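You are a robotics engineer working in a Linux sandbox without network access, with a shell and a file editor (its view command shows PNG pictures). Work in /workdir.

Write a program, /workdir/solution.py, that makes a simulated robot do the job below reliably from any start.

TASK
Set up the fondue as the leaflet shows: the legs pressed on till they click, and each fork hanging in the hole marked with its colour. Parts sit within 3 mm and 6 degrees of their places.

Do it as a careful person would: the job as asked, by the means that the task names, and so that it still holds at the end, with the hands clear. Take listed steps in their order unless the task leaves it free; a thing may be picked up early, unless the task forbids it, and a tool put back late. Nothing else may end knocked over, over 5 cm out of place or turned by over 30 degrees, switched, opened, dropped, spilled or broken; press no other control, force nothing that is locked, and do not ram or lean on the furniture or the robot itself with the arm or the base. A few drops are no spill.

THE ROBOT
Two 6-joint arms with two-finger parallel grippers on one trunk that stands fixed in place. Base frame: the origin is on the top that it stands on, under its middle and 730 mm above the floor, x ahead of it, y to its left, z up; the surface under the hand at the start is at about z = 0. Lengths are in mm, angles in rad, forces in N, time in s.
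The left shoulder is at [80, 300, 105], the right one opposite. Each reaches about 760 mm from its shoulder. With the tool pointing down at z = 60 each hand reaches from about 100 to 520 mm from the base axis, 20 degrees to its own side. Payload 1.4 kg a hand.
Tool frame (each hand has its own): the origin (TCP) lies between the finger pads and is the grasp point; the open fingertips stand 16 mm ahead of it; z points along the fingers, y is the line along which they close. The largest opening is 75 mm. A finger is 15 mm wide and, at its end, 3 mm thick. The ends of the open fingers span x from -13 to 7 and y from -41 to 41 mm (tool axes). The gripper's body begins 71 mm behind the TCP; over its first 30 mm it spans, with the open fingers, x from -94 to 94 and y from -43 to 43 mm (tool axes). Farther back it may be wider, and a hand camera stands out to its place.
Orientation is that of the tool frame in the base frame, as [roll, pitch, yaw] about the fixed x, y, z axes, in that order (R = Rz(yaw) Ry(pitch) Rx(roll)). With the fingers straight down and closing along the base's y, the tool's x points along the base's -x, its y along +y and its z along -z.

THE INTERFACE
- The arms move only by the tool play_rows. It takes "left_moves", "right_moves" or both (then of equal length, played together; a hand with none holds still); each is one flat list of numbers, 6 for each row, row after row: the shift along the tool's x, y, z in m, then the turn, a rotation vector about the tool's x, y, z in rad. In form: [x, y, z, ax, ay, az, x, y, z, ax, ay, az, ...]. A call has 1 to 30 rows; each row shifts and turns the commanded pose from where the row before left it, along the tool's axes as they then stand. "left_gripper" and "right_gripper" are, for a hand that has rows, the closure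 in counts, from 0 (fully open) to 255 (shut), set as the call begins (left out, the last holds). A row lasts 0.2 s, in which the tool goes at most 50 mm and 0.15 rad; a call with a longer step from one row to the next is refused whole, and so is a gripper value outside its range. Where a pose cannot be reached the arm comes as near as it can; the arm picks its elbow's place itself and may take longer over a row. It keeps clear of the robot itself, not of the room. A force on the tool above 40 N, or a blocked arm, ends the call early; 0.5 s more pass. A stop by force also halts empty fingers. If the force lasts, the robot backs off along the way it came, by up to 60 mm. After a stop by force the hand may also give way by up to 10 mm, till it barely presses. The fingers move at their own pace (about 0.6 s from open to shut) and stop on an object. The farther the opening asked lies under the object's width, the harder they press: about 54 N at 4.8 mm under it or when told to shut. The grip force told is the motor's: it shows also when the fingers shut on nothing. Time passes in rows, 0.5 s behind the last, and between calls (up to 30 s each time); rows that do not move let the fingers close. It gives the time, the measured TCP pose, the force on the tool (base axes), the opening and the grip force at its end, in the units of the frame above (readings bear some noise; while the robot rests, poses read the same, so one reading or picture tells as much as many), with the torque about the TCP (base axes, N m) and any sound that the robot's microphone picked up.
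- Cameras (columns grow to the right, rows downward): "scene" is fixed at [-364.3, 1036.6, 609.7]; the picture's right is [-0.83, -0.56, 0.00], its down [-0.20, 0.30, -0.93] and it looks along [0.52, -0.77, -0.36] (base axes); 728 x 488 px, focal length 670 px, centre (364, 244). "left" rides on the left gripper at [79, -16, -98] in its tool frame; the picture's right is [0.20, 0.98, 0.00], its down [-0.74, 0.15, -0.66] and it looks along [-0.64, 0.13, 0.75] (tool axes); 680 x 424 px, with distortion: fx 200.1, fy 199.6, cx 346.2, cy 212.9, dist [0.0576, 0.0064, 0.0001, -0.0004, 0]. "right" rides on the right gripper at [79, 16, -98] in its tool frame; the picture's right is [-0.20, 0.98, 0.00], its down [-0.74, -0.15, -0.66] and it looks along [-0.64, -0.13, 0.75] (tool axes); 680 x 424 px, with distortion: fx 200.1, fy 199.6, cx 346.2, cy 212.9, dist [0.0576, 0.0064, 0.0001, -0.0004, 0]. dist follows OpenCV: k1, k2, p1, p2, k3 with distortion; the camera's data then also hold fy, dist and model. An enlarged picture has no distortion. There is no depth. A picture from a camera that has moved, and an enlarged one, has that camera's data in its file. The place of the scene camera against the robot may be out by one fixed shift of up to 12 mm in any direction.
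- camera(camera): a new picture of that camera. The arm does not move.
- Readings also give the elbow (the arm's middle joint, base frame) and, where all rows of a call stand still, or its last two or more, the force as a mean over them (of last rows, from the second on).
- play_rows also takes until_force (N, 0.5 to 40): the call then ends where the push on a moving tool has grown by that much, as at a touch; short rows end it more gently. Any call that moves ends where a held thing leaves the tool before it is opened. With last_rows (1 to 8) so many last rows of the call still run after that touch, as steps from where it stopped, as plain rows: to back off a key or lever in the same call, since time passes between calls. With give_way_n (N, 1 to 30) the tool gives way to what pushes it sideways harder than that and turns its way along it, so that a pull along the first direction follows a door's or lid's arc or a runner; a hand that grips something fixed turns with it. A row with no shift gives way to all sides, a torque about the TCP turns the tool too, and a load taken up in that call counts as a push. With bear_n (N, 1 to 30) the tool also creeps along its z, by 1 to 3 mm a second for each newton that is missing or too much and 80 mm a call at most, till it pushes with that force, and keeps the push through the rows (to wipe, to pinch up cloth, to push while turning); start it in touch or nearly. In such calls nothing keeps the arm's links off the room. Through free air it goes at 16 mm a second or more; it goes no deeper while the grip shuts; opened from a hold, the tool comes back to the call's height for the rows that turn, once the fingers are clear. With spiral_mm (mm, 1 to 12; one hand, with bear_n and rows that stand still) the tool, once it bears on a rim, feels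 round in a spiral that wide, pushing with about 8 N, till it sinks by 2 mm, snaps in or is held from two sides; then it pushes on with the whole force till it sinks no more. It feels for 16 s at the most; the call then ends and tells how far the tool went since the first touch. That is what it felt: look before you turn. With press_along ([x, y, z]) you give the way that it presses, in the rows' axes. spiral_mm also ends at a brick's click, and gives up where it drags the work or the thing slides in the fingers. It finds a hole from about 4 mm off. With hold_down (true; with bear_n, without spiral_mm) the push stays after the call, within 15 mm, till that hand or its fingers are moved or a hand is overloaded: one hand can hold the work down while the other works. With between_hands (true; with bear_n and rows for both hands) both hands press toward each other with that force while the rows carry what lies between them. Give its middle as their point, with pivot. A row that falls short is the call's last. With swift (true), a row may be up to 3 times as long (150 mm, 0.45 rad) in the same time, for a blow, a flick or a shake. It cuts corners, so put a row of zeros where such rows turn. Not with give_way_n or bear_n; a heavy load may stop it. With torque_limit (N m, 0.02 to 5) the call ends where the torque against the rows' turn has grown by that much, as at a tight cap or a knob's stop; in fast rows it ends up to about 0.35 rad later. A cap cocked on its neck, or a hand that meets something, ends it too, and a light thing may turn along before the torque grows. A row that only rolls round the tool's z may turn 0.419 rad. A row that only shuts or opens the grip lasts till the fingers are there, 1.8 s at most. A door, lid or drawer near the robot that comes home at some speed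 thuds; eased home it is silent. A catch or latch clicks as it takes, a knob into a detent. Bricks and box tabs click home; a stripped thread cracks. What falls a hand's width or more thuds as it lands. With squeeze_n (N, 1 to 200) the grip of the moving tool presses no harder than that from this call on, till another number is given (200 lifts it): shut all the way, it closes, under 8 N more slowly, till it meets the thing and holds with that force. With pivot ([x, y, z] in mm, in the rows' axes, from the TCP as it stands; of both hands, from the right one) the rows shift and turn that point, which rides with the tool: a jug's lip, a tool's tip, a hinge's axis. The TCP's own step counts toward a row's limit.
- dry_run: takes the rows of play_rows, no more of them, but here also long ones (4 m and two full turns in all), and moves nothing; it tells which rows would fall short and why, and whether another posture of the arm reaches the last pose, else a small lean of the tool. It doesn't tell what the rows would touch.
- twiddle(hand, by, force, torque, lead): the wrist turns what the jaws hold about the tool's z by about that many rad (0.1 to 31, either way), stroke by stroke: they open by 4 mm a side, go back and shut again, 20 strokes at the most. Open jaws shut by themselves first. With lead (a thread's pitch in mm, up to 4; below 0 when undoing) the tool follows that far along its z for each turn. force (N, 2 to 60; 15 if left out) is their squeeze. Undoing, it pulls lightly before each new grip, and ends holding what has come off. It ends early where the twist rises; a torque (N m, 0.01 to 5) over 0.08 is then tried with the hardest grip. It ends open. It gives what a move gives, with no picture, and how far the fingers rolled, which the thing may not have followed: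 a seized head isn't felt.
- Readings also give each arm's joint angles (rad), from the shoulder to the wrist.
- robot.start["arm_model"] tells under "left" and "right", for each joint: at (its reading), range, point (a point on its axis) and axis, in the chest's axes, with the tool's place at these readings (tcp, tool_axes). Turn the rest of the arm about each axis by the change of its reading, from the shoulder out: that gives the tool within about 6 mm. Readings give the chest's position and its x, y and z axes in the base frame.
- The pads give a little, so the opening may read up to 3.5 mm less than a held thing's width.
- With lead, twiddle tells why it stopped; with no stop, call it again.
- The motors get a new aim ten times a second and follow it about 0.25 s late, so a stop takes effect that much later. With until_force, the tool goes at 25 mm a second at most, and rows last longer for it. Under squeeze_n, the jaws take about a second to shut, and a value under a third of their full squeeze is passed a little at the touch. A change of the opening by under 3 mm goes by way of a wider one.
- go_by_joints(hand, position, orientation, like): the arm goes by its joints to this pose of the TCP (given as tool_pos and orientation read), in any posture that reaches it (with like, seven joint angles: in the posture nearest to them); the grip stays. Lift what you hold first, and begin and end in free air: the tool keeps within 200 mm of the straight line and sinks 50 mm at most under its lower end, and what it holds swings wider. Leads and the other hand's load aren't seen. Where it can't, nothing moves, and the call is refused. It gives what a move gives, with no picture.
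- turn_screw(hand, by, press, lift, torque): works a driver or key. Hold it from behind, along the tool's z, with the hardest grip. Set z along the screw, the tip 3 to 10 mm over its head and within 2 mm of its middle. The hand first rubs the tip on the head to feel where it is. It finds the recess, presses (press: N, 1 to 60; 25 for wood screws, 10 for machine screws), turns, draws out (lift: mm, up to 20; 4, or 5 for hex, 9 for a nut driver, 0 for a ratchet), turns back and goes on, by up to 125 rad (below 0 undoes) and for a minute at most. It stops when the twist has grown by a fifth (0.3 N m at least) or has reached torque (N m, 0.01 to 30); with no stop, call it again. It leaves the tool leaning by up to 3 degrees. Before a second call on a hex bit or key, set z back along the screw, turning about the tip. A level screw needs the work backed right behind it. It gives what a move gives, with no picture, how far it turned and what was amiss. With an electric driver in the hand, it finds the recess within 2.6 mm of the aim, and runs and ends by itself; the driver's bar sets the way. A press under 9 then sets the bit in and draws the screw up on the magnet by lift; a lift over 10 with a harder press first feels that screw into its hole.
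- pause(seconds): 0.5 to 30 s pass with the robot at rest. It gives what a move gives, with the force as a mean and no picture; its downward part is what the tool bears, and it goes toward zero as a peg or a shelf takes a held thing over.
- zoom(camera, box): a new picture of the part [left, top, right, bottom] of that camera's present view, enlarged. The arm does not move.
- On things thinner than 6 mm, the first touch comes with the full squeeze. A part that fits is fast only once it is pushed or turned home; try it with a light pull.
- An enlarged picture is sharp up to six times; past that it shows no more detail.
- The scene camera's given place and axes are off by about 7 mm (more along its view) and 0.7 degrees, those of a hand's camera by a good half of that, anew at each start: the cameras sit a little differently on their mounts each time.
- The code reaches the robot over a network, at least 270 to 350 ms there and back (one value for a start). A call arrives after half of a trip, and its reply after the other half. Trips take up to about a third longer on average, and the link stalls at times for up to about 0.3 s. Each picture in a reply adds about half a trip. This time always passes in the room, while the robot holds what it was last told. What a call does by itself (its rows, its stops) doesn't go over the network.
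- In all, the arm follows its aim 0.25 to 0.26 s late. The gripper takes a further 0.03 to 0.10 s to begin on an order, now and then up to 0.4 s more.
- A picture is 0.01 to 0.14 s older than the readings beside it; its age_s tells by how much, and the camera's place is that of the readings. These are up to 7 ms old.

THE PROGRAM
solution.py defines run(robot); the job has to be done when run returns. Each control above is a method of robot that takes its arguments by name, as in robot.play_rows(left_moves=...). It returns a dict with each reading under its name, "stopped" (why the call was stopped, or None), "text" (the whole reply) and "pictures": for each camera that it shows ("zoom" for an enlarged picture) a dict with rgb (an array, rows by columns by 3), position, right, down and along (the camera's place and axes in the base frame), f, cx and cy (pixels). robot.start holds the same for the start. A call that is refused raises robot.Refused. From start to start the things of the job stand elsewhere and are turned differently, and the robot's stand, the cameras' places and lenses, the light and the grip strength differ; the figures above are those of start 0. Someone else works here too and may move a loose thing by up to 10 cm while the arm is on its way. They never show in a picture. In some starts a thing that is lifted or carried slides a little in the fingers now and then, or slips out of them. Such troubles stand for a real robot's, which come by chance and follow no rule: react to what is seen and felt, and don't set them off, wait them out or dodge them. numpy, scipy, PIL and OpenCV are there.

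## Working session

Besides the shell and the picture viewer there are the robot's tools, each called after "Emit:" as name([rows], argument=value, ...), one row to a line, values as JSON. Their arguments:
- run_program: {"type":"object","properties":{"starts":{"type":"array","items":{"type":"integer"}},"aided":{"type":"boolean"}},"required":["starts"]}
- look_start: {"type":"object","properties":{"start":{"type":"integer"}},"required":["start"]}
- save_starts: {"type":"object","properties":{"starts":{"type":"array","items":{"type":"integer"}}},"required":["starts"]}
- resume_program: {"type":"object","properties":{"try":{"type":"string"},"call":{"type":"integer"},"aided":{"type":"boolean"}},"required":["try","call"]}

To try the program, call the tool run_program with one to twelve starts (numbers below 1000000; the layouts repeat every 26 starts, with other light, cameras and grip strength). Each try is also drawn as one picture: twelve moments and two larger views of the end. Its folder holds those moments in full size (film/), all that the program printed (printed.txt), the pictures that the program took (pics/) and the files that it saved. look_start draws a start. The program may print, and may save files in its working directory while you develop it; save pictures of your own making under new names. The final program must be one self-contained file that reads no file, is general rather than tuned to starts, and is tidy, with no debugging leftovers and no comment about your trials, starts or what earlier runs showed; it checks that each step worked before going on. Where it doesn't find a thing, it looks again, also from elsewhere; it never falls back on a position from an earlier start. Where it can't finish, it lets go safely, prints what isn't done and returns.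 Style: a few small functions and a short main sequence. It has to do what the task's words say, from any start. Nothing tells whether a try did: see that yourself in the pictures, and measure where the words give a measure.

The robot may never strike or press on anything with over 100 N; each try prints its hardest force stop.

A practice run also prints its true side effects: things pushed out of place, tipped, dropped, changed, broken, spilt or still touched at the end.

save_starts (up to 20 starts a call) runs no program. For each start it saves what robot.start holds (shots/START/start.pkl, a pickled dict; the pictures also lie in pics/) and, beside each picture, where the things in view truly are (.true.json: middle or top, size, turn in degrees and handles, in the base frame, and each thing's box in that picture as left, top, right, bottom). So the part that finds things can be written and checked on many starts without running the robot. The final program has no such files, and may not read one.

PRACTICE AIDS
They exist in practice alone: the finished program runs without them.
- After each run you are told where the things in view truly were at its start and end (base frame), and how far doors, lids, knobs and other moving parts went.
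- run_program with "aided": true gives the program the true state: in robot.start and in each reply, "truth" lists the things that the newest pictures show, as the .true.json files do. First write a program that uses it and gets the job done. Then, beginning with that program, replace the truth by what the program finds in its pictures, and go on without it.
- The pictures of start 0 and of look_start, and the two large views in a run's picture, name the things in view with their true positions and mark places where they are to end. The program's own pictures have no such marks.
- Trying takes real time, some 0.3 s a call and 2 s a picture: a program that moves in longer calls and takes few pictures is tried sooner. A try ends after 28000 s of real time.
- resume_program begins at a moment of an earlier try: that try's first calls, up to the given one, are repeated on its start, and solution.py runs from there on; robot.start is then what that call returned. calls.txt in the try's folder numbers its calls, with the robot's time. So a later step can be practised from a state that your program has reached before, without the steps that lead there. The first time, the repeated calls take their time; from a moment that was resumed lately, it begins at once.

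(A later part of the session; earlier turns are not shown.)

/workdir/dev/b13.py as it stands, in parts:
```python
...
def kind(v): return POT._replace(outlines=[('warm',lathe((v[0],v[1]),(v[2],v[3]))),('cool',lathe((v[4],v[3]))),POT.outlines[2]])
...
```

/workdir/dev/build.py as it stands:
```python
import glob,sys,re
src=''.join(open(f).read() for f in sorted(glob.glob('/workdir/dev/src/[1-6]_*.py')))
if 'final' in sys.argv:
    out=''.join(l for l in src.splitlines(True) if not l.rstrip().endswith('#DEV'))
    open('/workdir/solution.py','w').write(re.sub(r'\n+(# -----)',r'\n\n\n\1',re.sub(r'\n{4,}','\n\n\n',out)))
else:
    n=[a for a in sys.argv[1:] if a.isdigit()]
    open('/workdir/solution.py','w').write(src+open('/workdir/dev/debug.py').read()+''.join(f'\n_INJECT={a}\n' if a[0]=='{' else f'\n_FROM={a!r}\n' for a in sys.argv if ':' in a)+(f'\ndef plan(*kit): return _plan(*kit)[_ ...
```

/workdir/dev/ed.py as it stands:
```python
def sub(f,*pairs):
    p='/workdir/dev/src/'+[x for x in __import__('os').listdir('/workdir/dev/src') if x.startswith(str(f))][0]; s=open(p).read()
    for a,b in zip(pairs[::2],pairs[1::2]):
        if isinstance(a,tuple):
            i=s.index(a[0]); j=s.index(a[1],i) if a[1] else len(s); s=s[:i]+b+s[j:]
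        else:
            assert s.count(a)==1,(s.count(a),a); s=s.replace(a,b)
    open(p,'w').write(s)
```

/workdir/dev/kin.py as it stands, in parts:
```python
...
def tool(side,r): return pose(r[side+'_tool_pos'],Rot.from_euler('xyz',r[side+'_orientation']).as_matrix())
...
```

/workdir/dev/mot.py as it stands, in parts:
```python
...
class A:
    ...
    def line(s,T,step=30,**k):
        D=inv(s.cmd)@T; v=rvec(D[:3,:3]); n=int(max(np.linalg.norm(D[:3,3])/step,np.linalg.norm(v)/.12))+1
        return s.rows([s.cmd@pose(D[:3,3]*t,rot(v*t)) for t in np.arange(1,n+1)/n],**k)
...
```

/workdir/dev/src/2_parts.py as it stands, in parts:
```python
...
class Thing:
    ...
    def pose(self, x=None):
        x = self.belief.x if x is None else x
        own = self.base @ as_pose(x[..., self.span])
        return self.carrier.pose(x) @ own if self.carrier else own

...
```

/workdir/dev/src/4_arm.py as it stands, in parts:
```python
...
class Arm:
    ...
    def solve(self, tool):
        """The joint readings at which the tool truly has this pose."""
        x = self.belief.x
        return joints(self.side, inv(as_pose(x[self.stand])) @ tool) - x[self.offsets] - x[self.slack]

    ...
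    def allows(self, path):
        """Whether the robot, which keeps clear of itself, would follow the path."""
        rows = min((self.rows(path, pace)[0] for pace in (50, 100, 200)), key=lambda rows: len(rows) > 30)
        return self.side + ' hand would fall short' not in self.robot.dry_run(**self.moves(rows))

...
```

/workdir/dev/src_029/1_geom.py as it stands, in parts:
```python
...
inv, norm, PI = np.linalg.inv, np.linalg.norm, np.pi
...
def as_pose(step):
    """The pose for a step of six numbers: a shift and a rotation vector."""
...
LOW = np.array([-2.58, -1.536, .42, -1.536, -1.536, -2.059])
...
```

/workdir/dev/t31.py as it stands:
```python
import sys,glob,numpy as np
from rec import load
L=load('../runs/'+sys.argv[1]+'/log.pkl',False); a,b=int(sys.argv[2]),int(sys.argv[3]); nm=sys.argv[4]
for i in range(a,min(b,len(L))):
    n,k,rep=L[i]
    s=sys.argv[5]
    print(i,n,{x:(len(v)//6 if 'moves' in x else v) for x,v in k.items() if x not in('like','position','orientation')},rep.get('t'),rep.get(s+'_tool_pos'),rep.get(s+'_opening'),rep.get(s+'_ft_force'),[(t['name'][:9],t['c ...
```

View /workdir/dev/v.png

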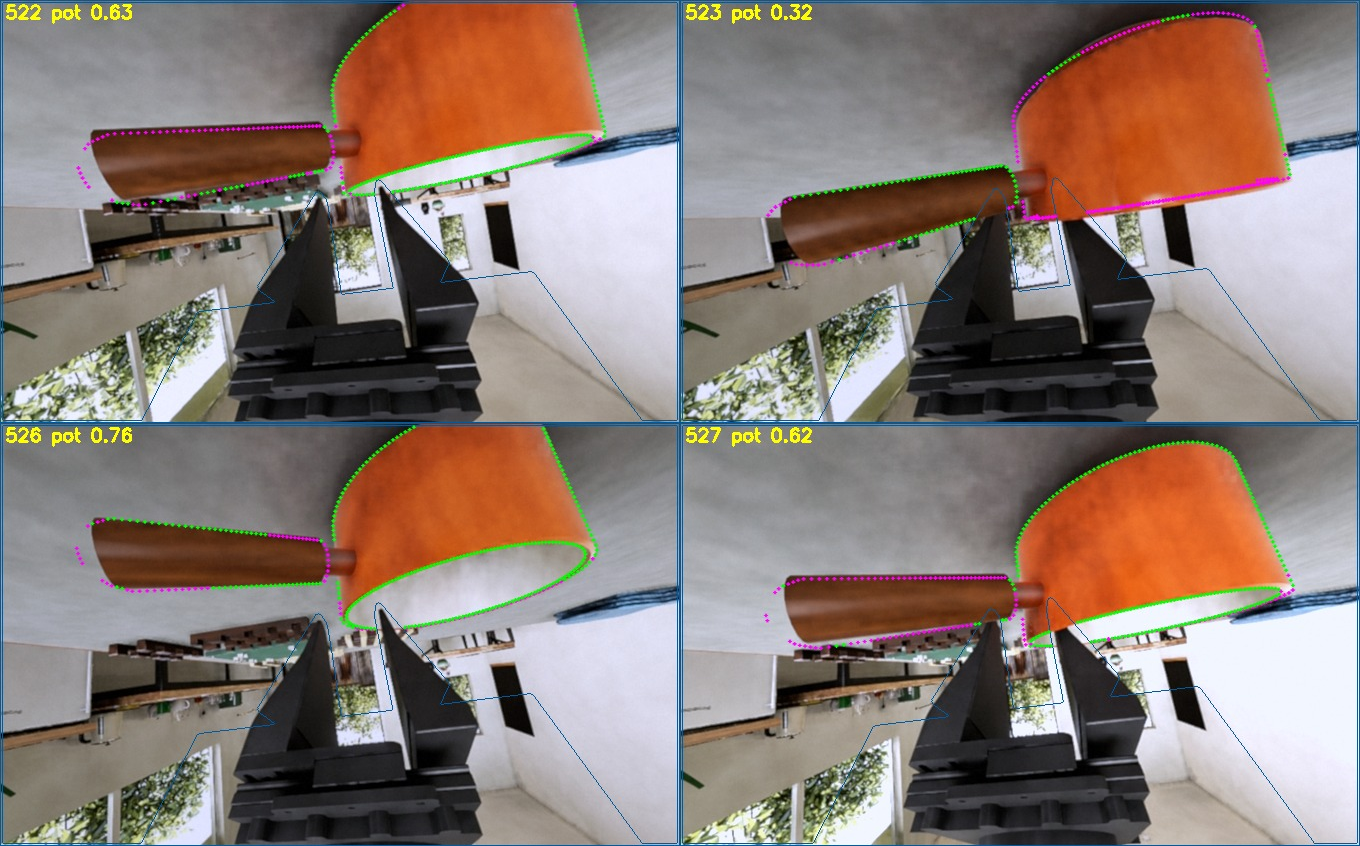

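```bash
cd /workdir/dev; cp -r src src_033; cat > e.py <<'E'
from ed import sub
sub(1,'''def joints(side, tool):
    """The joint angles for a pose of the tool; nan where it is too far."""''',
'''def joints(side, tool, least_elbow=np.nan):
    """The joint angles for a pose of the tool; where it is too far, nan, or the nearest with that least elbow angle."""''',
('''    bend = np.arccos(np.where''','''    return np.stack([yaw'''),
'''    elbow = np.fmax(np.arccos(np.where(abs(cosine) < 1, cosine, np.nan)) + crank, least_elbow)
    shoulder = np.arctan2(out, up) - np.angle(upper + fore * np.exp(1j * (elbow - crank)))
''',
'upper, fore = 264, np.hypot(60, 245)','upper, fore, crank = 264, np.hypot(60, 245), np.arctan2(60, 245)')
sub(4,('''    def solve(self, tool):''','''    def relax'''),
'''    def solve(self, tool, least_elbow=np.nan):
        """The joint readings at which the tool truly has this pose."""
        x = self.belief.x
        errors = x[self.offsets] + x[self.slack]
        return joints(self.side, inv(as_pose(x[self.stand])) @ tool, least_elbow + errors[2]) - errors

''',
'"""Moves the tool in a straight line."""','"""Moves the tool in a straight line, or as near to it as the arm\'s length allows."""',
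'int(norm(step[:3]) / pace) + 3)))','int(norm(step[:3]) / pace) + 3)), LOW[2])')
E
python3 e.py; grep -n "def joints" -A16 src/1_geom.py; grep -n "pot" ../runs/033_start170/debug.txt | head -5; python3 t31.py 033_start170 0 400 fondue right | grep -o "\[('fondue.*" | uniq -c; python3 build.py 033_start170:406; cat src/2_parts.py
```

```text
145:def joints(side, tool, least_elbow=np.nan):
146-    """The joint angles for a pose of the tool; where it is too far, nan, or the nearest with that least elbow angle."""
147-    x, y, z = np.moveaxis((tool @ inv(FLANGE))[..., :3, 3] - [60, -300 * SIGN[side], 105], -1, 0)
148-    yaw = np.arctan2(y, x)
149-    rest = spin('z', -yaw) @ tool
150-    pitch = np.arctan2(rest[..., 0, 2], rest[..., 2, 2]) % (2 * PI)
151-    out, up = np.hypot(x, y) - 20 - 74 * np.sin(pitch), z - 74 * np.cos(pitch)
152-    upper, fore, crank = 264, np.hypot(60, 245), np.arctan2(60, 245)
153-    cosine = (out ** 2 + up ** 2 - upper ** 2 - fore ** 2) / (2 * upper * fore)
154-    elbow = np.fmax(np.arccos(np.where(abs(cosine) < 1, cosine, np.nan)) + crank, least_elbow)
155-    shoulder = np.arctan2(out, up) - np.angle(upper + fore * np.exp(1j * (elbow - crank)))
156-    return np.stack([yaw, shoulder, elbow, pitch - shoulder - elbow, np.arcsin(np.clip(-rest[..., 1, 2], -1, 1)),
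157-                     np.arctan2(rest[..., 1, 0], rest[..., 1, 1])], -1)
158-
159-
160-def finger_edges(opening, side):
161-    """The outer front edge and the inner back edge of a finger, from the tip on, in the tool's frame."""
15:spot board [ 276. -488.    0.] 6 ++++
17:spot ring [ 372. -268.   14.] -5 ++++++++
19:spot leaflet [ 500. -436.    0.] 10 +
25:spot yellow fork [ 228. -656.   15.] 0 ++++
27:spot green fork [ 356. -644.   15.] 0 +++++
    168 [('fondue bo', [282.0, -491.0, 14.0], 0), ('fondue po', [357.0, -811.0, 35.0], 0), ('fondue fo', [310.0, -650.0, 89.0], 0), ('fondue fo', [222.0, -654.0, 89.0], 0), ('fondue fo', [353.0, -649.0, 89.0], 0), ('fondue fo', [266.0, -652.0, 89.0], 0), ('fondue le', [195.0, -89.0, 53.0], 0), ('fondue le', [241.0, -86.0, 53.0], 0), ('fondue le', [287.0, -83.0, 53.0], 0), ('fondue le', [333.0, -79.0, 53.0], 0)]
      2 [('fondue bo', [282.0, -491.0, 14.0], 0), ('fondue po', [357.0, -811.0, 35.0], 0), ('fondue fo', [310.0, -650.0, 89.0], 0), ('fondue fo', [222.0, -654.0, 89.0], 0), ('fondue fo', [353.0, -649.0, 89.0], 0), ('fondue fo', [266.0, -652.0, 89.0], 0), ('fondue le', [196.0, -89.0, 96.0], 0), ('fondue le', [241.0, -86.0, 53.0], 0), ('fondue le', [287.0, -83.0, 53.0], 0), ('fondue le', [333.0, -79.0, 53.0], 0)]
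      1 [('fondue bo', [282.0, -491.0, 14.0], 0), ('fondue po', [357.0, -811.0, 35.0], 0), ('fondue fo', [310.0, -650.0, 89.0], 0), ('fondue fo', [222.0, -654.0, 89.0], 0), ('fondue fo', [353.0, -649.0, 89.0], 0), ('fondue fo', [266.0, -652.0, 89.0], 0), ('fondue le', [196.0, -89.0, 97.0], 0), ('fondue le', [241.0, -86.0, 53.0], 0), ('fondue le', [287.0, -83.0, 53.0], 0), ('fondue le', [333.0, -79.0, 53.0], 0)]
      1 [('fondue bo', [282.0, -491.0, 14.0], 0), ('fondue po', [357.0, -811.0, 35.0], 0), ('fondue fo', [310.0, -650.0, 89.0], 0), ('fondue fo', [222.0, -654.0, 89.0], 0), ('fondue fo', [353.0, -649.0, 89.0], 0), ('fondue fo', [266.0, -652.0, 89.0], 0), ('fondue le', [333.0, -415.0, 112.0], 4), ('fondue le', [241.0, -86.0, 53.0], 0), ('fondue le', [287.0, -83.0, 53.0], 0), ('fondue le', [333.0, -79.0, 53.0], 0)]
      1 [('fondue bo', [282.0, -491.0, 14.0], 0), ('fondue po', [357.0, -811.0, 35.0], 0), ('fondue fo', [310.0, -650.0, 89.0], 0), ('fondue fo', [222.0, -654.0, 89.0], 0), ('fondue fo', [353.0, -649.0, 89.0], 0), ('fondue fo', [266.0, -652.0, 89.0], 0), ('fondue le', [328.0, -440.0, 89.0], 1), ('fondue le', [241.0, -86.0, 53.0], 0), ('fondue le', [287.0, -83.0, 53.0], 0), ('fondue le', [333.0, -79.0, 53.0], 0)]
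      3 [('fondue bo', [282.0, -491.0, 14.0], 0), ('fondue po', [357.0, -811.0, 35.0], 0), ('fondue fo', [310.0, -650.0, 89.0], 0), ('fondue fo', [222.0, -654.0, 89.0], 0), ('fondue fo', [353.0, -649.0, 89.0], 0), ('fondue fo', [266.0, -652.0, 89.0], 0), ('fondue le', [328.0, -440.0, 83.0], 0), ('fondue le', [241.0, -86.0, 53.0], 0), ('fondue le', [287.0, -83.0, 53.0], 0), ('fondue le', [333.0, -79.0, 53.0], 0)]
      3 [('fondue bo', [282.0, -491.0, 14.0], 0), ('fondue po', [357.0, -811.0, 35.0], 0), ('fondue fo', [310.0, -650.0, 89.0], 0), ('fondue fo', [222.0, -654.0, 89.0], 0), ('fondue fo', [353.0, -649.0, 89.0], 0), ('fondue fo', [266.0, -652.0, 89.0], 0), ('fondue le', [327.0, -440.0, 72.0], 0), ('fondue le', [241.0, -86.0, 53.0], 0), ('fondue le', [287.0, -83.0, 53.0], 0), ('fondue le', [333.0, -79.0, 53.0], 0)]
      3 [('fondue bo', [282.0, -491.0, 14.0], 0), ('fondue po', [357.0, -811.0, 35.0], 0), ('fondue fo', [310.0, -650.0, 89.0], 0), ('fondue fo', [222.0, -654.0, 89.0], 0), ('fondue fo', [353.0, -649.0, 89.0], 0), ('fondue fo', [266.0, -652.0, 89.0], 0), ('fondue le', [328.0, -440.0, 72.0], 0), ('fondue le', [241.0, -86.0, 53.0], 0), ('fondue le', [287.0, -83.0, 53.0], 0), ('fondue le', [333.0, -79.0, 53.0], 0)]
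      3 [('fondue bo', [282.0, -491.0, 14.0], 0), ('fondue po', [357.0, -811.0, 35.0], 0), ('fondue fo', [310.0, -650.0, 89.0], 0), ('fondue fo', [222.0, -654.0, 89.0], 0), ('fondue fo', [353.0, -649.0, 89.0], 0), ('fondue fo', [266.0, -652.0, 89.0], 0), ('fondue le', [327.0, -440.0, 72.0], 0), ('fondue le', [241.0, -86.0, 53.0], 0), ('fondue le', [287.0, -83.0, 53.0], 0), ('fondue le', [333.0, -79.0, 53.0], 0)]
      1 [('fondue bo', [282.0, -491.0, 14.0], 0), ('fondue po', [357.0, -811.0, 35.0], 0), ('fondue fo', [310.0, -650.0, 89.0], 0), ('fondue fo', [222.0, -654.0, 89.0], 0), ('fondue fo', [353.0, -649.0, 89.0], 0), ('fondue fo', [266.0, -652.0, 89.0], 0), ('fondue le', [326.0, -439.0, 73.0], 0), ('fondue le', [241.0, -86.0, 53.0], 0), ('fondue le', [287.0, -83.0, 53.0], 0), ('fondue le', [333.0, -79.0, 53.0], 0)]
      3 [('fondue bo', [282.0, -491.0, 14.0], 0), ('fondue po', [357.0, -811.0, 35.0], 0), ('fondue fo', [310.0, -650.0, 89.0], 0), ('fondue fo', [222.0, -654.0, 89.0], 0), ('fondue fo', [353.0, -649.0, 89.0], 0), ('fondue fo', [266.0, -652.0, 89.0], 0), ('fondue le', [327.0, -440.0, 74.0], 1), ('fondue le', [241.0, -86.0, 53.0], 0), ('fondue le', [287.0, -83.0, 53.0], 0), ('fondue le', [333.0, -79.0, 53.0], 0)]
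      2 [('fondue bo', [282.0, -491.0, 14.0], 0), ('fondue po', [357.0, -811.0, 35.0], 0), ('fondue fo', [310.0, -650.0, 89.0], 0), ('fondue fo', [222.0, -654.0, 89.0], 0), ('fondue fo', [353.0, -649.0, 89.0], 0), ('fondue fo', [266.0, -652.0, 89.0], 0), ('fondue le', [330.0, -440.0, 69.0], 2), ('fondue le', [241.0, -86.0, 53.0], 0), ('fondue le', [287.0, -83.0, 53.0], 0), ('fondue le', [333.0, -79.0, 53.0], 0)]
      3 [('fondue bo', [282.0, -491.0, 14.0], 0), ('fondue po', [357.0, -811.0, 35.0], 0), ('fondue fo', [310.0, -650.0, 89.0], 0), ('fondue fo', [222.0, -654.0, 89.0], 0), ('fondue fo', [353.0, -649.0, 89.0], 0), ('fondue fo', [266.0, -652.0, 89.0], 0), ('fondue le', [331.0, -441.0, 97.0], 2), ('fondue le', [241.0, -86.0, 53.0], 0), ('fondue le', [287.0, -83.0, 53.0], 0), ('fondue le', [333.0, -79.0, 53.0], 0)]
      1 [('fondue bo', [282.0, -491.0, 14.0], 0), ('fondue po', [357.0, -811.0, 35.0], 0), ('fondue fo', [310.0, -650.0, 89.0], 0), ('fondue fo', [222.0, -654.0, 89.0], 0), ('fondue fo', [353.0, -649.0, 89.0], 0), ('fondue fo', [266.0, -652.0, 89.0], 0), ('fondue le', [329.0, -439.0, 88.0], 1), ('fondue le', [241.0, -86.0, 53.0], 0), ('fondue le', [287.0, -83.0, 53.0], 0), ('fondue le', [333.0, -79.0, 53.0], 0)]
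      3 [('fondue bo', [282.0, -491.0, 14.0], 0), ('fondue po', [357.0, -811.0, 35.0], 0), ('fondue fo', [310.0, -650.0, 89.0], 0), ('fondue fo', [222.0, -654.0, 89.0], 0), ('fondue fo', [353.0, -649.0, 89.0], 0), ('fondue fo', [266.0, -652.0, 89.0], 0), ('fondue le', [328.0, -440.0, 84.0], 0), ('fondue le', [241.0, -86.0, 53.0], 0), ('fondue le', [287.0, -83.0, 53.0], 0), ('fondue le', [333.0, -79.0, 53.0], 0)]
      3 [('fondue bo', [282.0, -491.0, 14.0], 0), ('fondue po', [357.0, -811.0, 35.0], 0), ('fondue fo', [310.0, -650.0, 89.0], 0), ('fondue fo', [222.0, -654.0, 89.0], 0), ('fondue fo', [353.0, -649.0, 89.0], 0), ('fondue fo', [266.0, -652.0, 89.0], 0), ('fondue le', [327.0, -440.0, 73.0], 0), ('fondue le', [241.0, -86.0, 53.0], 0), ('fondue le', [287.0, -83.0, 53.0], 0), ('fondue le', [333.0, -79.0, 53.0], 0)]
      3 [('fondue bo', [282.0, -491.0, 14.0], 0), ('fondue po', [357.0, -811.0, 35.0], 0), ('fondue fo', [310.0, -650.0, 89.0], 0), ('fondue fo', [222.0, -654.0, 89.0], 0), ('fondue fo', [353.0, -649.0, 89.0], 0), ('fondue fo', [266.0, -652.0, 89.0], 0), ('fondue le', [328.0, -440.0, 72.0], 0), ('fondue le', [241.0, -86.0, 53.0], 0), ('fondue le', [287.0, -83.0, 53.0], 0), ('fondue le', [333.0, -79.0, 53.0], 0)]
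      3 [('fondue bo', [282.0, -491.0, 14.0], 0), ('fondue po', [357.0, -811.0, 35.0], 0), ('fondue fo', [310.0, -650.0, 89.0], 0), ('fondue fo', [222.0, -654.0, 89.0], 0), ('fondue fo', [353.0, -649.0, 89.0], 0), ('fondue fo', [266.0, -652.0, 89.0], 0), ('fondue le', [327.0, -440.0, 72.0], 0), ('fondue le', [241.0, -86.0, 53.0], 0), ('fondue le', [287.0, -83.0, 53.0], 0), ('fondue le', [333.0, -79.0, 53.0], 0)]
      3 [('fondue bo', [282.0, -491.0, 14.0], 0), ('fondue po', [357.0, -811.0, 35.0], 0), ('fondue fo', [310.0, -650.0, 89.0], 0), ('fondue fo', [222.0, -654.0, 89.0], 0), ('fondue fo', [353.0, -649.0, 89.0], 0), ('fondue fo', [266.0, -652.0, 89.0], 0), ('fondue le', [327.0, -440.0, 73.0], 1), ('fondue le', [241.0, -86.0, 53.0], 0), ('fondue le', [287.0, -83.0, 53.0], 0), ('fondue le', [333.0, -79.0, 53.0], 0)]
      1 [('fondue bo', [282.0, -491.0, 14.0], 0), ('fondue po', [357.0, -811.0, 35.0], 0), ('fondue fo', [310.0, -650.0, 89.0], 0), ('fondue fo', [222.0, -654.0, 89.0], 0), ('fondue fo', [353.0, -649.0, 89.0], 0), ('fondue fo', [266.0, -652.0, 89.0], 0), ('fondue le', [328.0, -440.0, 64.0], 1), ('fondue le', [241.0, -86.0, 53.0], 0), ('fondue le', [287.0, -83.0, 53.0], 0), ('fondue le', [333.0, -79.0, 53.0], 0)]
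     26 [('fondue bo', [282.0, -491.0, 14.0], 0), ('fondue po', [357.0, -811.0, 35.0], 0), ('fondue fo', [310.0, -650.0, 89.0], 0), ('fondue fo', [222.0, -654.0, 89.0], 0), ('fondue fo', [353.0, -649.0, 89.0], 0), ('fondue fo', [266.0, -652.0, 89.0], 0), ('fondue le', [328.0, -440.0, 57.0], 0), ('fondue le', [241.0, -86.0, 53.0], 0), ('fondue le', [287.0, -83.0, 53.0], 0), ('fondue le', [333.0, -79.0, 53.0], 0)]
      3 [('fondue bo', [282.0, -491.0, 14.0], 0), ('fondue po', [357.0, -811.0, 35.0], 0), ('fondue fo', [310.0, -650.0, 89.0], 0), ('fondue fo', [222.0, -654.0, 89.0], 0), ('fondue fo', [353.0, -649.0, 89.0], 0), ('fondue fo', [266.0, -652.0, 89.0], 0), ('fondue le', [328.0, -440.0, 57.0], 0), ('fondue le', [242.0, -85.0, 96.0], 0), ('fondue le', [287.0, -83.0, 53.0], 0), ('fondue le', [333.0, -79.0, 53.0], 0)]
      1 [('fondue bo', [282.0, -491.0, 14.0], 0), ('fondue po', [357.0, -811.0, 35.0], 0), ('fondue fo', [310.0, -650.0, 89.0], 0), ('fondue fo', [222.0, -654.0, 89.0], 0), ('fondue fo', [353.0, -649.0, 89.0], 0), ('fondue fo', [266.0, -652.0, 89.0], 0), ('fondue le', [328.0, -440.0, 57.0], 0), ('fondue le', [232.0, -444.0, 86.0], 1), ('fondue le', [287.0, -83.0, 53.0], 0), ('fondue le', [333.0, -79.0, 53.0], 0)]
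      3 [('fondue bo', [282.0, -491.0, 14.0], 0), ('fondue po', [357.0, -811.0, 35.0], 0), ('fondue fo', [310.0, -650.0, 89.0], 0), ('fondue fo', [222.0, -654.0, 89.0], 0), ('fondue fo', [353.0, -649.0, 89.0], 0), ('fondue fo', [266.0, -652.0, 89.0], 0), ('fondue le', [328.0, -440.0, 57.0], 0), ('fondue le', [232.0, -444.0, 83.0], 0), ('fondue le', [287.0, -83.0, 53.0], 0), ('fondue le', [333.0, -79.0, 53.0], 0)]
      3 [('fondue bo', [282.0, -491.0, 14.0], 0), ('fondue po', [357.0, -811.0, 35.0], 0), ('fondue fo', [310.0, -650.0, 89.0], 0), ('fondue fo', [222.0, -654.0, 89.0], 0), ('fondue fo', [353.0, -649.0, 89.0], 0), ('fondue fo', [266.0, -652.0, 89.0], 0), ('fondue le', [328.0, -440.0, 57.0], 0), ('fondue le', [232.0, -445.0, 73.0], 0), ('fondue le', [287.0, -83.0, 53.0], 0), ('fondue le', [333.0, -79.0, 53.0], 0)]
      1 [('fondue bo', [282.0, -491.0, 14.0], 0), ('fondue po', [357.0, -811.0, 35.0], 0), ('fondue fo', [310.0, -650.0, 89.0], 0), ('fondue fo', [222.0, -654.0, 89.0], 0), ('fondue fo', [353.0, -649.0, 89.0], 0), ('fondue fo', [266.0, -652.0, 89.0], 0), ('fondue le', [328.0, -440.0, 57.0], 0), ('fondue le', [231.0, -444.0, 72.0], 0), ('fondue le', [287.0, -83.0, 53.0], 0), ('fondue le', [333.0, -79.0, 53.0], 0)]
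      3 [('fondue bo', [282.0, -491.0, 14.0], 0), ('fondue po', [357.0, -811.0, 35.0], 0), ('fondue fo', [310.0, -650.0, 89.0], 0), ('fondue fo', [222.0, -654.0, 89.0], 0), ('fondue fo', [353.0, -649.0, 89.0], 0), ('fondue fo', [266.0, -652.0, 89.0], 0), ('fondue le', [328.0, -440.0, 57.0], 0), ('fondue le', [232.0, -445.0, 72.0], 0), ('fondue le', [287.0, -83.0, 53.0], 0), ('fondue le', [333.0, -79.0, 53.0], 0)]
      6 [('fondue bo', [282.0, -491.0, 14.0], 0), ('fondue po', [357.0, -811.0, 35.0], 0), ('fondue fo', [310.0, -650.0, 89.0], 0), ('fondue fo', [222.0, -654.0, 89.0], 0), ('fondue fo', [353.0, -649.0, 89.0], 0), ('fondue fo', [266.0, -652.0, 89.0], 0), ('fondue le', [328.0, -440.0, 57.0], 0), ('fondue le', [233.0, -445.0, 73.0], 0), ('fondue le', [287.0, -83.0, 53.0], 0), ('fondue le', [333.0, -79.0, 53.0], 0)]
      1 [('fondue bo', [282.0, -491.0, 14.0], 0), ('fondue po', [357.0, -811.0, 35.0], 0), ('fondue fo', [310.0, -650.0, 89.0], 0), ('fondue fo', [222.0, -654.0, 89.0], 0), ('fondue fo', [353.0, -649.0, 89.0], 0), ('fondue fo', [266.0, -652.0, 89.0], 0), ('fondue le', [328.0, -440.0, 57.0], 0), ('fondue le', [232.0, -445.0, 62.0], 0), ('fondue le', [287.0, -83.0, 53.0], 0), ('fondue le', [333.0, -79.0, 53.0], 0)]
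     24 [('fondue bo', [282.0, -491.0, 14.0], 0), ('fondue po', [357.0, -811.0, 35.0], 0), ('fondue fo', [310.0, -650.0, 89.0], 0), ('fondue fo', [222.0, -654.0, 89.0], 0), ('fondue fo', [353.0, -649.0, 89.0], 0), ('fondue fo', [266.0, -652.0, 89.0], 0), ('fondue le', [328.0, -440.0, 57.0], 0), ('fondue le', [232.0, -445.0, 57.0], 0), ('fondue le', [287.0, -83.0, 53.0], 0), ('fondue le', [333.0, -79.0, 53.0], 0)]
      1 [('fondue bo', [282.0, -491.0, 14.0], 0), ('fondue po', [357.0, -811.0, 35.0], 0), ('fondue fo', [310.0, -650.0, 89.0], 0), ('fondue fo', [222.0, -654.0, 89.0], 0), ('fondue fo', [353.0, -649.0, 89.0], 0), ('fondue fo', [266.0, -652.0, 89.0], 0), ('fondue le', [328.0, -440.0, 57.0], 0), ('fondue le', [232.0, -445.0, 57.0], 0), ('fondue le', [287.0, -82.0, 53.0], 0), ('fondue le', [333.0, -79.0, 53.0], 0)]
      3 [('fondue bo', [282.0, -491.0, 14.0], 0), ('fondue po', [357.0, -811.0, 35.0], 0), ('fondue fo', [310.0, -650.0, 89.0], 0), ('fondue fo', [222.0, -654.0, 89.0], 0), ('fondue fo', [353.0, -649.0, 89.0], 0), ('fondue fo', [266.0, -652.0, 89.0], 0), ('fondue le', [328.0, -440.0, 57.0], 0), ('fondue le', [232.0, -445.0, 57.0], 0), ('fondue le', [287.0, -82.0, 96.0], 0), ('fondue le', [333.0, -79.0, 53.0], 0)]
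      1 [('fondue bo', [282.0, -491.0, 14.0], 0), ('fondue po', [357.0, -811.0, 35.0], 0), ('fondue fo', [310.0, -650.0, 89.0], 0), ('fondue fo', [222.0, -654.0, 89.0], 0), ('fondue fo', [353.0, -649.0, 89.0], 0), ('fondue fo', [266.0, -652.0, 89.0], 0), ('fondue le', [328.0, -440.0, 57.0], 0), ('fondue le', [232.0, -445.0, 57.0], 0), ('fondue le', [258.0, -505.0, 143.0], 8), ('fondue le', [333.0, -79.0, 53.0], 0)]
< truncated lines 56-58 >
...e le', [237.0, -539.0, 75.0], 1), ('fondue le', [333.0, -79.0, 53.0], 0)]
      4 [('fondue bo', [282.0, -491.0, 14.0], 0), ('fondue po', [357.0, -811.0, 35.0], 0), ('fondue fo', [310.0, -650.0, 89.0], 0), ('fondue fo', [222.0, -654.0, 89.0], 0), ('fondue fo', [353.0, -649.0, 89.0], 0), ('fondue fo', [266.0, -652.0, 89.0], 0), ('fondue le', [328.0, -440.0, 57.0], 0), ('fondue le', [232.0, -445.0, 57.0], 0), ('fondue le', [236.0, -540.0, 73.0], 1), ('fondue le', [333.0, -79.0, 53.0], 0)]
      3 [('fondue bo', [282.0, -491.0, 14.0], 0), ('fondue po', [357.0, -811.0, 35.0], 0), ('fondue fo', [310.0, -650.0, 89.0], 0), ('fondue fo', [222.0, -654.0, 89.0], 0), ('fondue fo', [353.0, -649.0, 89.0], 0), ('fondue fo', [266.0, -652.0, 89.0], 0), ('fondue le', [328.0, -440.0, 57.0], 0), ('fondue le', [232.0, -445.0, 57.0], 0), ('fondue le', [237.0, -539.0, 73.0], 1), ('fondue le', [333.0, -79.0, 53.0], 0)]
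      3 [('fondue bo', [282.0, -491.0, 14.0], 0), ('fondue po', [357.0, -811.0, 35.0], 0), ('fondue fo', [310.0, -650.0, 89.0], 0), ('fondue fo', [222.0, -654.0, 89.0], 0), ('fondue fo', [353.0, -649.0, 89.0], 0), ('fondue fo', [266.0, -652.0, 89.0], 0), ('fondue le', [328.0, -440.0, 57.0], 0), ('fondue le', [232.0, -445.0, 57.0], 0), ('fondue le', [236.0, -539.0, 73.0], 1), ('fondue le', [333.0, -79.0, 53.0], 0)]
      1 [('fondue bo', [282.0, -491.0, 14.0], 0), ('fondue po', [357.0, -811.0, 35.0], 0), ('fondue fo', [310.0, -650.0, 89.0], 0), ('fondue fo', [222.0, -654.0, 89.0], 0), ('fondue fo', [353.0, -649.0, 89.0], 0), ('fondue fo', [266.0, -652.0, 89.0], 0), ('fondue le', [328.0, -440.0, 57.0], 0), ('fondue le', [232.0, -445.0, 57.0], 0), ('fondue le', [236.0, -541.0, 64.0], 1), ('fondue le', [333.0, -79.0, 53.0], 0)]
      3 [('fondue bo', [282.0, -491.0, 14.0], 0), ('fondue po', [357.0, -811.0, 35.0], 0), ('fondue fo', [310.0, -650.0, 89.0], 0), ('fondue fo', [222.0, -654.0, 89.0], 0), ('fondue fo', [353.0, -649.0, 89.0], 0), ('fondue fo', [266.0, -652.0, 89.0], 0), ('fondue le', [328.0, -440.0, 57.0], 0), ('fondue le', [232.0, -445.0, 57.0], 0), ('fondue le', [237.0, -541.0, 57.0], 1), ('fondue le', [333.0, -79.0, 53.0], 0)]
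     21 [('fondue bo', [282.0, -491.0, 14.0], 0), ('fondue po', [357.0, -811.0, 35.0], 0), ('fondue fo', [310.0, -650.0, 89.0], 0), ('fondue fo', [222.0, -654.0, 89.0], 0), ('fondue fo', [353.0, -649.0, 89.0], 0), ('fondue fo', [266.0, -652.0, 89.0], 0), ('fondue le', [328.0, -440.0, 57.0], 0), ('fondue le', [232.0, -445.0, 57.0], 0), ('fondue le', [237.0, -541.0, 57.0], 0), ('fondue le', [333.0, -79.0, 53.0], 0)]
      1 [('fondue bo', [282.0, -491.0, 14.0], 0), ('fondue po', [357.0, -811.0, 35.0], 0), ('fondue fo', [310.0, -650.0, 89.0], 0), ('fondue fo', [222.0, -654.0, 89.0], 0), ('fondue fo', [353.0, -649.0, 89.0], 0), ('fondue fo', [266.0, -652.0, 89.0], 0), ('fondue le', [328.0, -440.0, 57.0], 0), ('fondue le', [232.0, -445.0, 57.0], 0), ('fondue le', [237.0, -541.0, 57.0], 0), ('fondue le', [333.0, -80.0, 53.0], 0)]
      3 [('fondue bo', [282.0, -491.0, 14.0], 0), ('fondue po', [357.0, -811.0, 35.0], 0), ('fondue fo', [310.0, -650.0, 89.0], 0), ('fondue fo', [222.0, -654.0, 89.0], 0), ('fondue fo', [353.0, -649.0, 89.0], 0), ('fondue fo', [266.0, -652.0, 89.0], 0), ('fondue le', [328.0, -440.0, 57.0], 0), ('fondue le', [232.0, -445.0, 57.0], 0), ('fondue le', [237.0, -541.0, 57.0], 0), ('fondue le', [334.0, -79.0, 95.0], 0)]
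      1 [('fondue bo', [282.0, -491.0, 14.0], 0), ('fondue po', [357.0, -811.0, 35.0], 0), ('fondue fo', [310.0, -650.0, 89.0], 0), ('fondue fo', [222.0, -654.0, 89.0], 0), ('fondue fo', [353.0, -649.0, 89.0], 0), ('fondue fo', [266.0, -652.0, 89.0], 0), ('fondue le', [328.0, -440.0, 57.0], 0), ('fondue le', [232.0, -445.0, 57.0], 0), ('fondue le', [237.0, -541.0, 57.0], 0), ('fondue le', [363.0, -502.0, 114.0], 4)]
      1 [('fondue bo', [282.0, -491.0, 14.0], 0), ('fondue po', [357.0, -811.0, 35.0], 0), ('fondue fo', [310.0, -650.0, 89.0], 0), ('fondue fo', [222.0, -654.0, 89.0], 0), ('fondue fo', [353.0, -649.0, 89.0], 0), ('fondue fo', [266.0, -652.0, 89.0], 0), ('fondue le', [328.0, -440.0, 57.0], 0), ('fondue le', [232.0, -445.0, 57.0], 0), ('fondue le', [237.0, -541.0, 57.0], 0), ('fondue le', [333.0, -535.0, 88.0], 1)]
      3 [('fondue bo', [282.0, -491.0, 14.0], 0), ('fondue po', [357.0, -811.0, 35.0], 0), ('fondue fo', [310.0, -650.0, 89.0], 0), ('fondue fo', [222.0, -654.0, 89.0], 0), ('fondue fo', [353.0, -649.0, 89.0], 0), ('fondue fo', [266.0, -652.0, 89.0], 0), ('fondue le', [328.0, -440.0, 57.0], 0), ('fondue le', [232.0, -445.0, 57.0], 0), ('fondue le', [237.0, -541.0, 57.0], 0), ('fondue le', [333.0, -535.0, 83.0], 1)]
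      3 [('fondue bo', [282.0, -491.0, 14.0], 0), ('fondue po', [357.0, -811.0, 35.0], 0), ('fondue fo', [310.0, -650.0, 89.0], 0), ('fondue fo', [222.0, -654.0, 89.0], 0), ('fondue fo', [353.0, -649.0, 89.0], 0), ('fondue fo', [266.0, -652.0, 89.0], 0), ('fondue le', [328.0, -440.0, 57.0], 0), ('fondue le', [232.0, -445.0, 57.0], 0), ('fondue le', [237.0, -541.0, 57.0], 0), ('fondue le', [332.0, -535.0, 73.0], 1)]
      1 [('fondue bo', [282.0, -491.0, 14.0], 0), ('fondue po', [357.0, -811.0, 35.0], 0), ('fondue fo', [310.0, -650.0, 89.0], 0), ('fondue fo', [222.0, -654.0, 89.0], 0), ('fondue fo', [353.0, -649.0, 89.0], 0), ('fondue fo', [266.0, -652.0, 89.0], 0), ('fondue le', [328.0, -440.0, 57.0], 0), ('fondue le', [232.0, -445.0, 57.0], 0), ('fondue le', [237.0, -541.0, 57.0], 0), ('fondue le', [331.0, -535.0, 72.0], 0)]
      1 [('fondue bo', [282.0, -491.0, 14.0], 0), ('fondue po', [357.0, -811.0, 35.0], 0), ('fondue fo', [310.0, -650.0, 89.0], 0), ('fondue fo', [222.0, -654.0, 89.0], 0), ('fondue fo', [353.0, -649.0, 89.0], 0), ('fondue fo', [266.0, -652.0, 89.0], 0), ('fondue le', [328.0, -440.0, 57.0], 0), ('fondue le', [232.0, -445.0, 57.0], 0), ('fondue le', [237.0, -541.0, 57.0], 0), ('fondue le', [332.0, -535.0, 72.0], 0)]
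      3 [('fondue bo', [282.0, -491.0, 14.0], 0), ('fondue po', [357.0, -811.0, 35.0], 0), ('fondue fo', [310.0, -650.0, 89.0], 0), ('fondue fo', [222.0, -654.0, 89.0], 0), ('fondue fo', [353.0, -649.0, 89.0], 0), ('fondue fo', [266.0, -652.0, 89.0], 0), ('fondue le', [328.0, -440.0, 57.0], 0), ('fondue le', [232.0, -445.0, 57.0], 0), ('fondue le', [237.0, -541.0, 57.0], 0), ('fondue le', [333.0, -536.0, 72.0], 0)]
      3 [('fondue bo', [282.0, -491.0, 14.0], 0), ('fondue po', [357.0, -811.0, 35.0], 0), ('fondue fo', [310.0, -650.0, 89.0], 0), ('fondue fo', [222.0, -654.0, 89.0], 0), ('fondue fo', [353.0, -649.0, 89.0], 0), ('fondue fo', [266.0, -652.0, 89.0], 0), ('fondue le', [328.0, -440.0, 57.0], 0), ('fondue le', [232.0, -445.0, 57.0], 0), ('fondue le', [237.0, -541.0, 57.0], 0), ('fondue le', [333.0, -536.0, 71.0], 0)]
      3 [('fondue bo', [282.0, -491.0, 14.0], 0), ('fondue po', [357.0, -811.0, 35.0], 0), ('fondue fo', [310.0, -650.0, 89.0], 0), ('fondue fo', [222.0, -654.0, 89.0], 0), ('fondue fo', [353.0, -649.0, 89.0], 0), ('fondue fo', [266.0, -652.0, 89.0], 0), ('fondue le', [328.0, -440.0, 57.0], 0), ('fondue le', [232.0, -445.0, 57.0], 0), ('fondue le', [237.0, -541.0, 57.0], 0), ('fondue le', [333.0, -536.0, 72.0], 0)]
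      1 [('fondue bo', [282.0, -491.0, 14.0], 0), ('fondue po', [357.0, -811.0, 35.0], 0), ('fondue fo', [310.0, -650.0, 89.0], 0), ('fondue fo', [222.0, -654.0, 89.0], 0), ('fondue fo', [353.0, -649.0, 89.0], 0), ('fondue fo', [266.0, -652.0, 89.0], 0), ('fondue le', [328.0, -440.0, 57.0], 0), ('fondue le', [232.0, -445.0, 57.0], 0), ('fondue le', [237.0, -541.0, 57.0], 0), ('fondue le', [333.0, -536.0, 63.0], 0)]
     47 [('fondue bo', [282.0, -491.0, 14.0], 0), ('fondue po', [357.0, -811.0, 35.0], 0), ('fondue fo', [310.0, -650.0, 89.0], 0), ('fondue fo', [222.0, -654.0, 89.0], 0), ('fondue fo', [353.0, -649.0, 89.0], 0), ('fondue fo', [266.0, -652.0, 89.0], 0), ('fondue le', [328.0, -440.0, 57.0], 0), ('fondue le', [232.0, -445.0, 57.0], 0), ('fondue le', [237.0, -541.0, 57.0], 0), ('fondue le', [333.0, -536.0, 57.0], 0)]
# ---------------------------------------------------------------- the kit

Block = namedtuple('Block', 'pose half radius bore')
Kind = namedtuple('Kind', 'blocks outlines spots turns waist', defaults=[([0], [1])])


def block(radius, foot, top, half=(0, 0), bore=-1e3, at=shift()):
    """An upright cylinder or tube, or with half a box with corners of that radius."""
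    return Block(at @ shift(z=(foot + top) / 2), (*half, (top - foot) / 2), radius, bore)


def core(b):
    """The block made solid and a little smaller."""
    return Block(b.pose, np.maximum(np.array(b.half) - 2, 0), b.radius - 2.5, -1e3)


def lathe(*profile, at=shift()):
    """Points on a turned shape, from its radii and heights."""
    return apply(at, np.vstack([circle(radius, z, 72) for radius, z in profile]))


def column(radius, foot, top, count=1):
    return np.vstack([circle(radius, z, count) for z in np.linspace(foot, top, 5)])


COLOURS = ['yellow', 'green', 'blue', 'red']                 # round the ring, from its far side
PINS = [shift(*p) for p in circle(68, 0, 4, PI / 4)]
HOLES = dict(zip(COLOURS, (shift(*p) for p in circle(81, 0, 4))))
PEGS = [shift(x, 0, 12) for x in (-69, -23, 23, 69)]
HANDLE = shift(75.8, 0, 55.8) @ spin('y', 1.46)
SHEET = spin('y', .49)
PRINTS = np.array([[0, 210 - u, 297 - v] for u, v in
                   [(57, 78), (160, 88), (262, 92), (365, 97), (50, 172), (148, 172), (252, 174), (90, 245)]])

# blocks: the room it takes. outlines: convex shapes, each with the tone in which it stands out.
# spots: where it shows a colour (weight above 0) or does not. turns: the headings that look different.
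# waist: heights, and the share of its outline's width that it has there.
BOARD = Kind([block(100, 0, 16, bore=25)] + [block(4, 16, 28, at=pin) for pin in PINS],
             [('warm', lathe((100, 1), (100, 13), (99, 15), (97, 16)))]
             + [('any', lathe((3.8, 16), (3.8, 26.4), (2.65, 28), at=pin)) for pin in PINS]
             + [('cool', lathe((2.65, 28), at=pin)) for pin in PINS],
             [('brown', .6, circle(42, 16)), ('brown', .9, circle(88, 16, 24)), ('brown', -1, circle(116, 8, 24))]
             + [('brown', -.2, apply(pin, column(1.5, 17, 27, 3))) for pin in PINS], np.radians(np.arange(-45, 45, 3)))
RING = Kind([block(97, 0, 7, bore=48.5)],
            [('any', lathe((97.2, 0), (97.2, 7)))] + [(c, lathe((14, 7), at=HOLES[c])) for c in COLOURS],
            [(c, .4, apply(HOLES[c], circle(9, 7, 6))) for c in COLOURS], np.radians(np.arange(-180, 180, 5)))
CUP = Kind([block(24, 0, 19, bore=20)], [('gilt', lathe((24, 0), (24, 19)))],
           [('gold', 1, circle(15, 14)), ('gold', -1, circle(38, 10))], [0])
LIGHT = Kind([block(19, 0, 16)], [('any', lathe((18.8, 15))), ('any', lathe((19.1, -.3), (19, 15)))],
             [('white', 1, circle(11, 15)), ('white', -1.5, circle(30, 12))], [0])
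LEG = Kind([block(7.5, 0, 70), block(3.6, 70, 81)], [('dim', lathe((7.3, -.5), (7.45, 69.5)))],
           [('black', 1.2, column(0, 15, 62)), ('black', -1.2, column(17, 15, 62, 6))], [0])
PEG_BOARD = Kind([block(0, 0, 20, (95, 22))], [('dim', lathe((7.5, 8), (7.5, 70), at=peg)) for peg in PEGS],
                 [(name, weight / 6, apply(peg, points)) for peg in PEGS for name, weight, points in LEG.spots]
                 + [('tan', .6, np.array([[x, y, 20] for x in (-88, -46, 0, 46, 88) for y in (-12, 12)])),
                    ('tan', -.4, np.array([[x, y, 10] for x in (-112, -46, 46, 112) for y in (-38, 38)]))],
                 np.radians(np.arange(-90, 90, 4)))
POT = Kind([block(58.5, 42, 70.5, bore=55), block(57, 14, 42), block(47.3, 0, 14), block(9, -16, 65, at=HANDLE)],
           [('warm', lathe((56.7, 16.4), (59.5, 70.7))), ('cool', lathe((56.5, 70.7))),
            ('warm', lathe((8.4, -2), (9.4, 57), (7.7, 61), (4.7, 64), at=HANDLE))],
           [('brown', .8, circle(56, 45)), ('brown', -.4, circle(30, 70, 6)), ('brown', -.6, circle(95, 45)[1:]),
            ('brown', .6, apply(HANDLE, column(0, 5, 57))),
            ('brown', -.6, apply(HANDLE @ spin('z', PI / 2), column(22, 25, 57, 2)))],
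           np.radians(np.arange(-180, 180, 5)))
FORK = {c: Kind([block(7, 71, 147), block(3.5, 0, 71)], [(c, lathe((7, 70.8), (7, 143.7), (4, 146.7)))],
                [(c, 1.2, column(0, 80, 140)), (c, -1.2, column(17, 80, 140, 6))], [0],
                ([71, 109, 142], [1, .93, 1])) for c in COLOURS}
HOLDER = Kind([block(0, 0, 86, (98, 15)), block(0, 0, 10, (98, 30))], [], [], [])
REST = Kind([block(0, -14, 0, (6, 51))] + [block(0, -14, 0, (90, 6), at=shift(y=y)) for y in (-45, 45)], [], [], [])
LEAFLET = Kind([block(1, 0, 297, (30, 210), at=SHEET @ shift(30))], [],
               [('tan', 1.2, apply(SHEET, PRINTS)), ('tan', -.6, apply(SHEET, PRINTS + [0, 52, 0])),
                ('tan', -.6, apply(SHEET, PRINTS - [0, 52, 0]))], np.radians(np.arange(-40, 41, 2)))


def gaps(points, blocks):
    """How far each point lies outside each block; the blocks make the last axis."""
    pose, half, radius, bore = (np.array(field, np.float32) for field in zip(*blocks))
    back = inv(pose)
    flat = np.reshape(points, (-1, 3)).astype(np.float32)
    x, y, z = (abs(flat @ back[:, i, :3].T + back[:, i, 3]) - half[:, i] for i in range(3))
    out = np.sqrt(np.maximum(x, 0) ** 2 + np.maximum(y, 0) ** 2) + np.minimum(np.maximum(x, y), 0)
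    out = np.maximum(out - radius, bore - out)
    gap = np.sqrt(np.maximum(out, 0) ** 2 + np.maximum(z, 0) ** 2) + np.minimum(np.maximum(out, z), 0)
    return gap.reshape(np.shape(points)[:-1] + (-1,))


def flat(slide, turn=0.001):
    """The uncertainty of a thing that stands level."""
    return [slide, slide, .1, .001, .001, turn]


class Thing:
    """A part with its uncertain pose, on the table or carried by a hand or by another part."""

    carrier = base = origin = first_hold = None
    lost = clicked = installed = False
    grip_height = 0

    def __init__(self, belief, name, kind):
        self.belief, self.name, self.kind, self.span = belief, name, kind, belief.add(np.ones(6))

    def pose(self, x=None):
        x = self.belief.x if x is None else x
        own = self.base @ as_pose(x[..., self.span])
        return self.carrier.pose(x) @ own if self.carrier else own

    def put(self, pose, sigma, carrier=None):
        self.base, self.carrier = pose, carrier
        self.belief.loosen(self.span, sigma, keep=0)

    def loosen(self, sigma):
        self.belief.loosen(self.span, sigma, pivot=self.grip_height)

    def hand_to(self, carrier):
        relative = (lambda x: inv(carrier.pose(x)) @ self.pose(x)) if carrier else self.pose
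        self.base, self.carrier = self.belief.redefine(self.span, relative), carrier

    def blocks(self):
        pose = self.pose()
        return [b._replace(pose=pose @ b.pose) for b in self.kind.blocks]
```

Emit:
resume_program(try="033_start170", call=406, aided=true)

```text
start 170: the program ran to its end; ended at 1476 s after 377 calls; force stops 0; side effects: none; picture: runs/034_start170/film.png
truly, at the start (base frame, mm): fondue board middle [282.0, -491.0, 14.0], turned -87.0 degrees; burner cup middle [98.0, -831.0, 10.0], turned -37.0 degrees; tea light middle [175.0, -825.0, 8.0], turned -127.0 degrees; pot ring middle [370.0, -266.0, 18.0], turned -95.0 degrees; fondue pot middle [357.0, -811.0, 35.0], turned 149.0 degrees; fondue fork middle [310.0, -650.0, 89.0], turned -88.0 degrees; fondue fork middle [222.0, -654.0, 89.0], turned -88.0 degrees; fondue fork middle [353.0, -649.0, 89.0], turned -88.0 degrees; fondue fork middle [266.0, -652.0, 89.0], turned -88.0 degrees; fondue leg middle [195.0, -89.0, 53.0], turned -86.0 degrees; fondue leg middle [241.0, -86.0, 53.0], turned -86.0 degrees; fondue leg middle [287.0, -83.0, 53.0], turned -86.0 degrees; fondue leg middle [333.0, -79.0, 53.0], turned -86.0 degrees; ring rest middle [370.0, -266.0, 7.0], turned -95.0 degrees; lamp slat middle [404.0, 180.0, 71.0], turned 0.0 degrees; lamp slat middle [404.0, 142.0, 71.0], turned 0.0 degrees
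truly, at the end (base frame, mm): fondue board middle [282.0, -491.0, 14.0], turned -87.0 degrees; pot ring middle [283.0, -491.0, 90.0], turned -87.0 degrees; fondue pot middle [313.0, -518.0, 114.0], turned -42.0 degrees; fondue fork middle [287.0, -573.0, 96.0], turned -86.0 degrees; fondue fork middle [364.0, -487.0, 96.0], turned -87.0 degrees; fondue fork middle [279.0, -411.0, 96.0], turned -85.0 degrees; fondue fork middle [202.0, -496.0, 96.0], turned -85.0 degrees; fondue leg middle [328.0, -440.0, 57.0], turned -127.0 degrees; fondue leg middle [237.0, -541.0, 57.0], turned -145.0 degrees; fondue leg middle [333.0, -536.0, 57.0], turned -143.0 degrees; fork holder middle [288.0, -651.0, 43.0], turned 2.0 degrees; ring rest middle [370.0, -266.0, 7.0], turned -95.0 degrees; leaflet middle [599.0, 370.0, 133.0], turned -90.0 degrees; lamp slat middle [404.0, 180.0, 71.0], turned 0.0 degrees; leaflet middle [609.0, -427.0, 133.0], turned -84.0 degrees; lamp slat middle [404.0, 142.0, 71.0], turned 0.0 degrees
pot: it is not where it was
pot: it is not where it was
pot: it is not where it was
The fondue is set up.
real 605s cpu 60s
```

```bash
cd /workdir/dev; cat > e.py <<'E'
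from ed import sub
sub(3,'''    for tone, points in kind.outlines:
        pixels = picture''','''    for tone, points in kind.outlines:
        if np.ptp(points[:, 2]) == 0 and inv(view)[2, 3] < points[0, 2] + 8:    # a level face shows from above only
            continue
        pixels = picture''')
sub(1,'"""The joint angles for a pose of the tool; where it is too far, nan, or the nearest with that least elbow angle."""',
'"""The joint angles for a pose of the tool. Too far off, they are nan, or the nearest that least_elbow allows."""')
sub(6,('''    cost = (8 / room.clip''','''    return np.where(room > 1'''),
'''    cost = (8 / room.clip(.1, 16) + .004 / spare.clip(.01, .4) ** 2 + q[0] ** 2 @ [.1, .4, 0, 0, 1.5, .1]
            + 2 * (tilt - .17) ** 2 + 40 * (tilt - .7).clip(0) ** 2)
''')
E
python3 e.py; python3 build.py final; awk 'length>120{print FILENAME":"FNR": "length}' ../solution.py; python3 -m pyflakes ../solution.py 2>&1 | head; python3 build.py; grep -E "grip|TROUBLE|hover|down to|check" ../runs/034_start170/debug.txt | head -24 | cut -c1-150
```

```text
../solution.py:294: 121
python3.13: No module named pyflakes
 grip right (10, 17) cost 16.27 h66
TROUBLE it is not where it was
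 grip right (10, 17) cost 16.00 h66
TROUBLE it is not where it was
 grip right (10, 16) cost 14.41 h66
TROUBLE it is not where it was
 grip right (10, 16) cost 15.94 h66
 hover [-1.8  1.4 24.  -0.6  0.1  1.9]
 hover [-0.6  0.7 16.8 -0.  -0.  -0.1]
 hover [-0.1  1.  17.4  0.2  0.2 -0.1]
 hover [-0.6  0.1 17.3  0.  -0.1 -0.2]
 hover [-0.  -0.2 18.   0.1 -0.1 -0. ]
 down to 9 [ 0.6  0.2  8.5  0.1  0.1 -0.1] F [-0.6 -1.2 -2.5]
 down to 0 [-1.2 -1.  -0.7 -0.  -0.1 -0.3] F [ 1.1 -2.7 -0.6]
 check True [-2.2 -0.8 -1.  -0.3  0.  -1.2]
 grip right (8, 4) cost -0.38 h66
 hover [-2.3  0.2 23.7 -0.4  0.6  0.9]
 hover [-1.3  0.8 16.3  0.   0.5  0.5]
 hover [-0.3  0.2 17.7 -0.   0.2  0.1]
 hover [ 0.1  0.3 18.   0.   0.1  0.1]
 hover [-0.7  0.1 17.7 -0.1  0.2 -0.3]
 down to 9 [-0.4  0.7  7.1 -0.   0.   0.1] F [-0.3  1.3 -5.2]
 down to 0 [-0.  -0.1 -0.4  0.  -0.2 -0. ] F [ 1.1 -1.9 -1.4]
 check True [ 0.2  0.2 -0.4  0.5 -0.2 -0.7]
```

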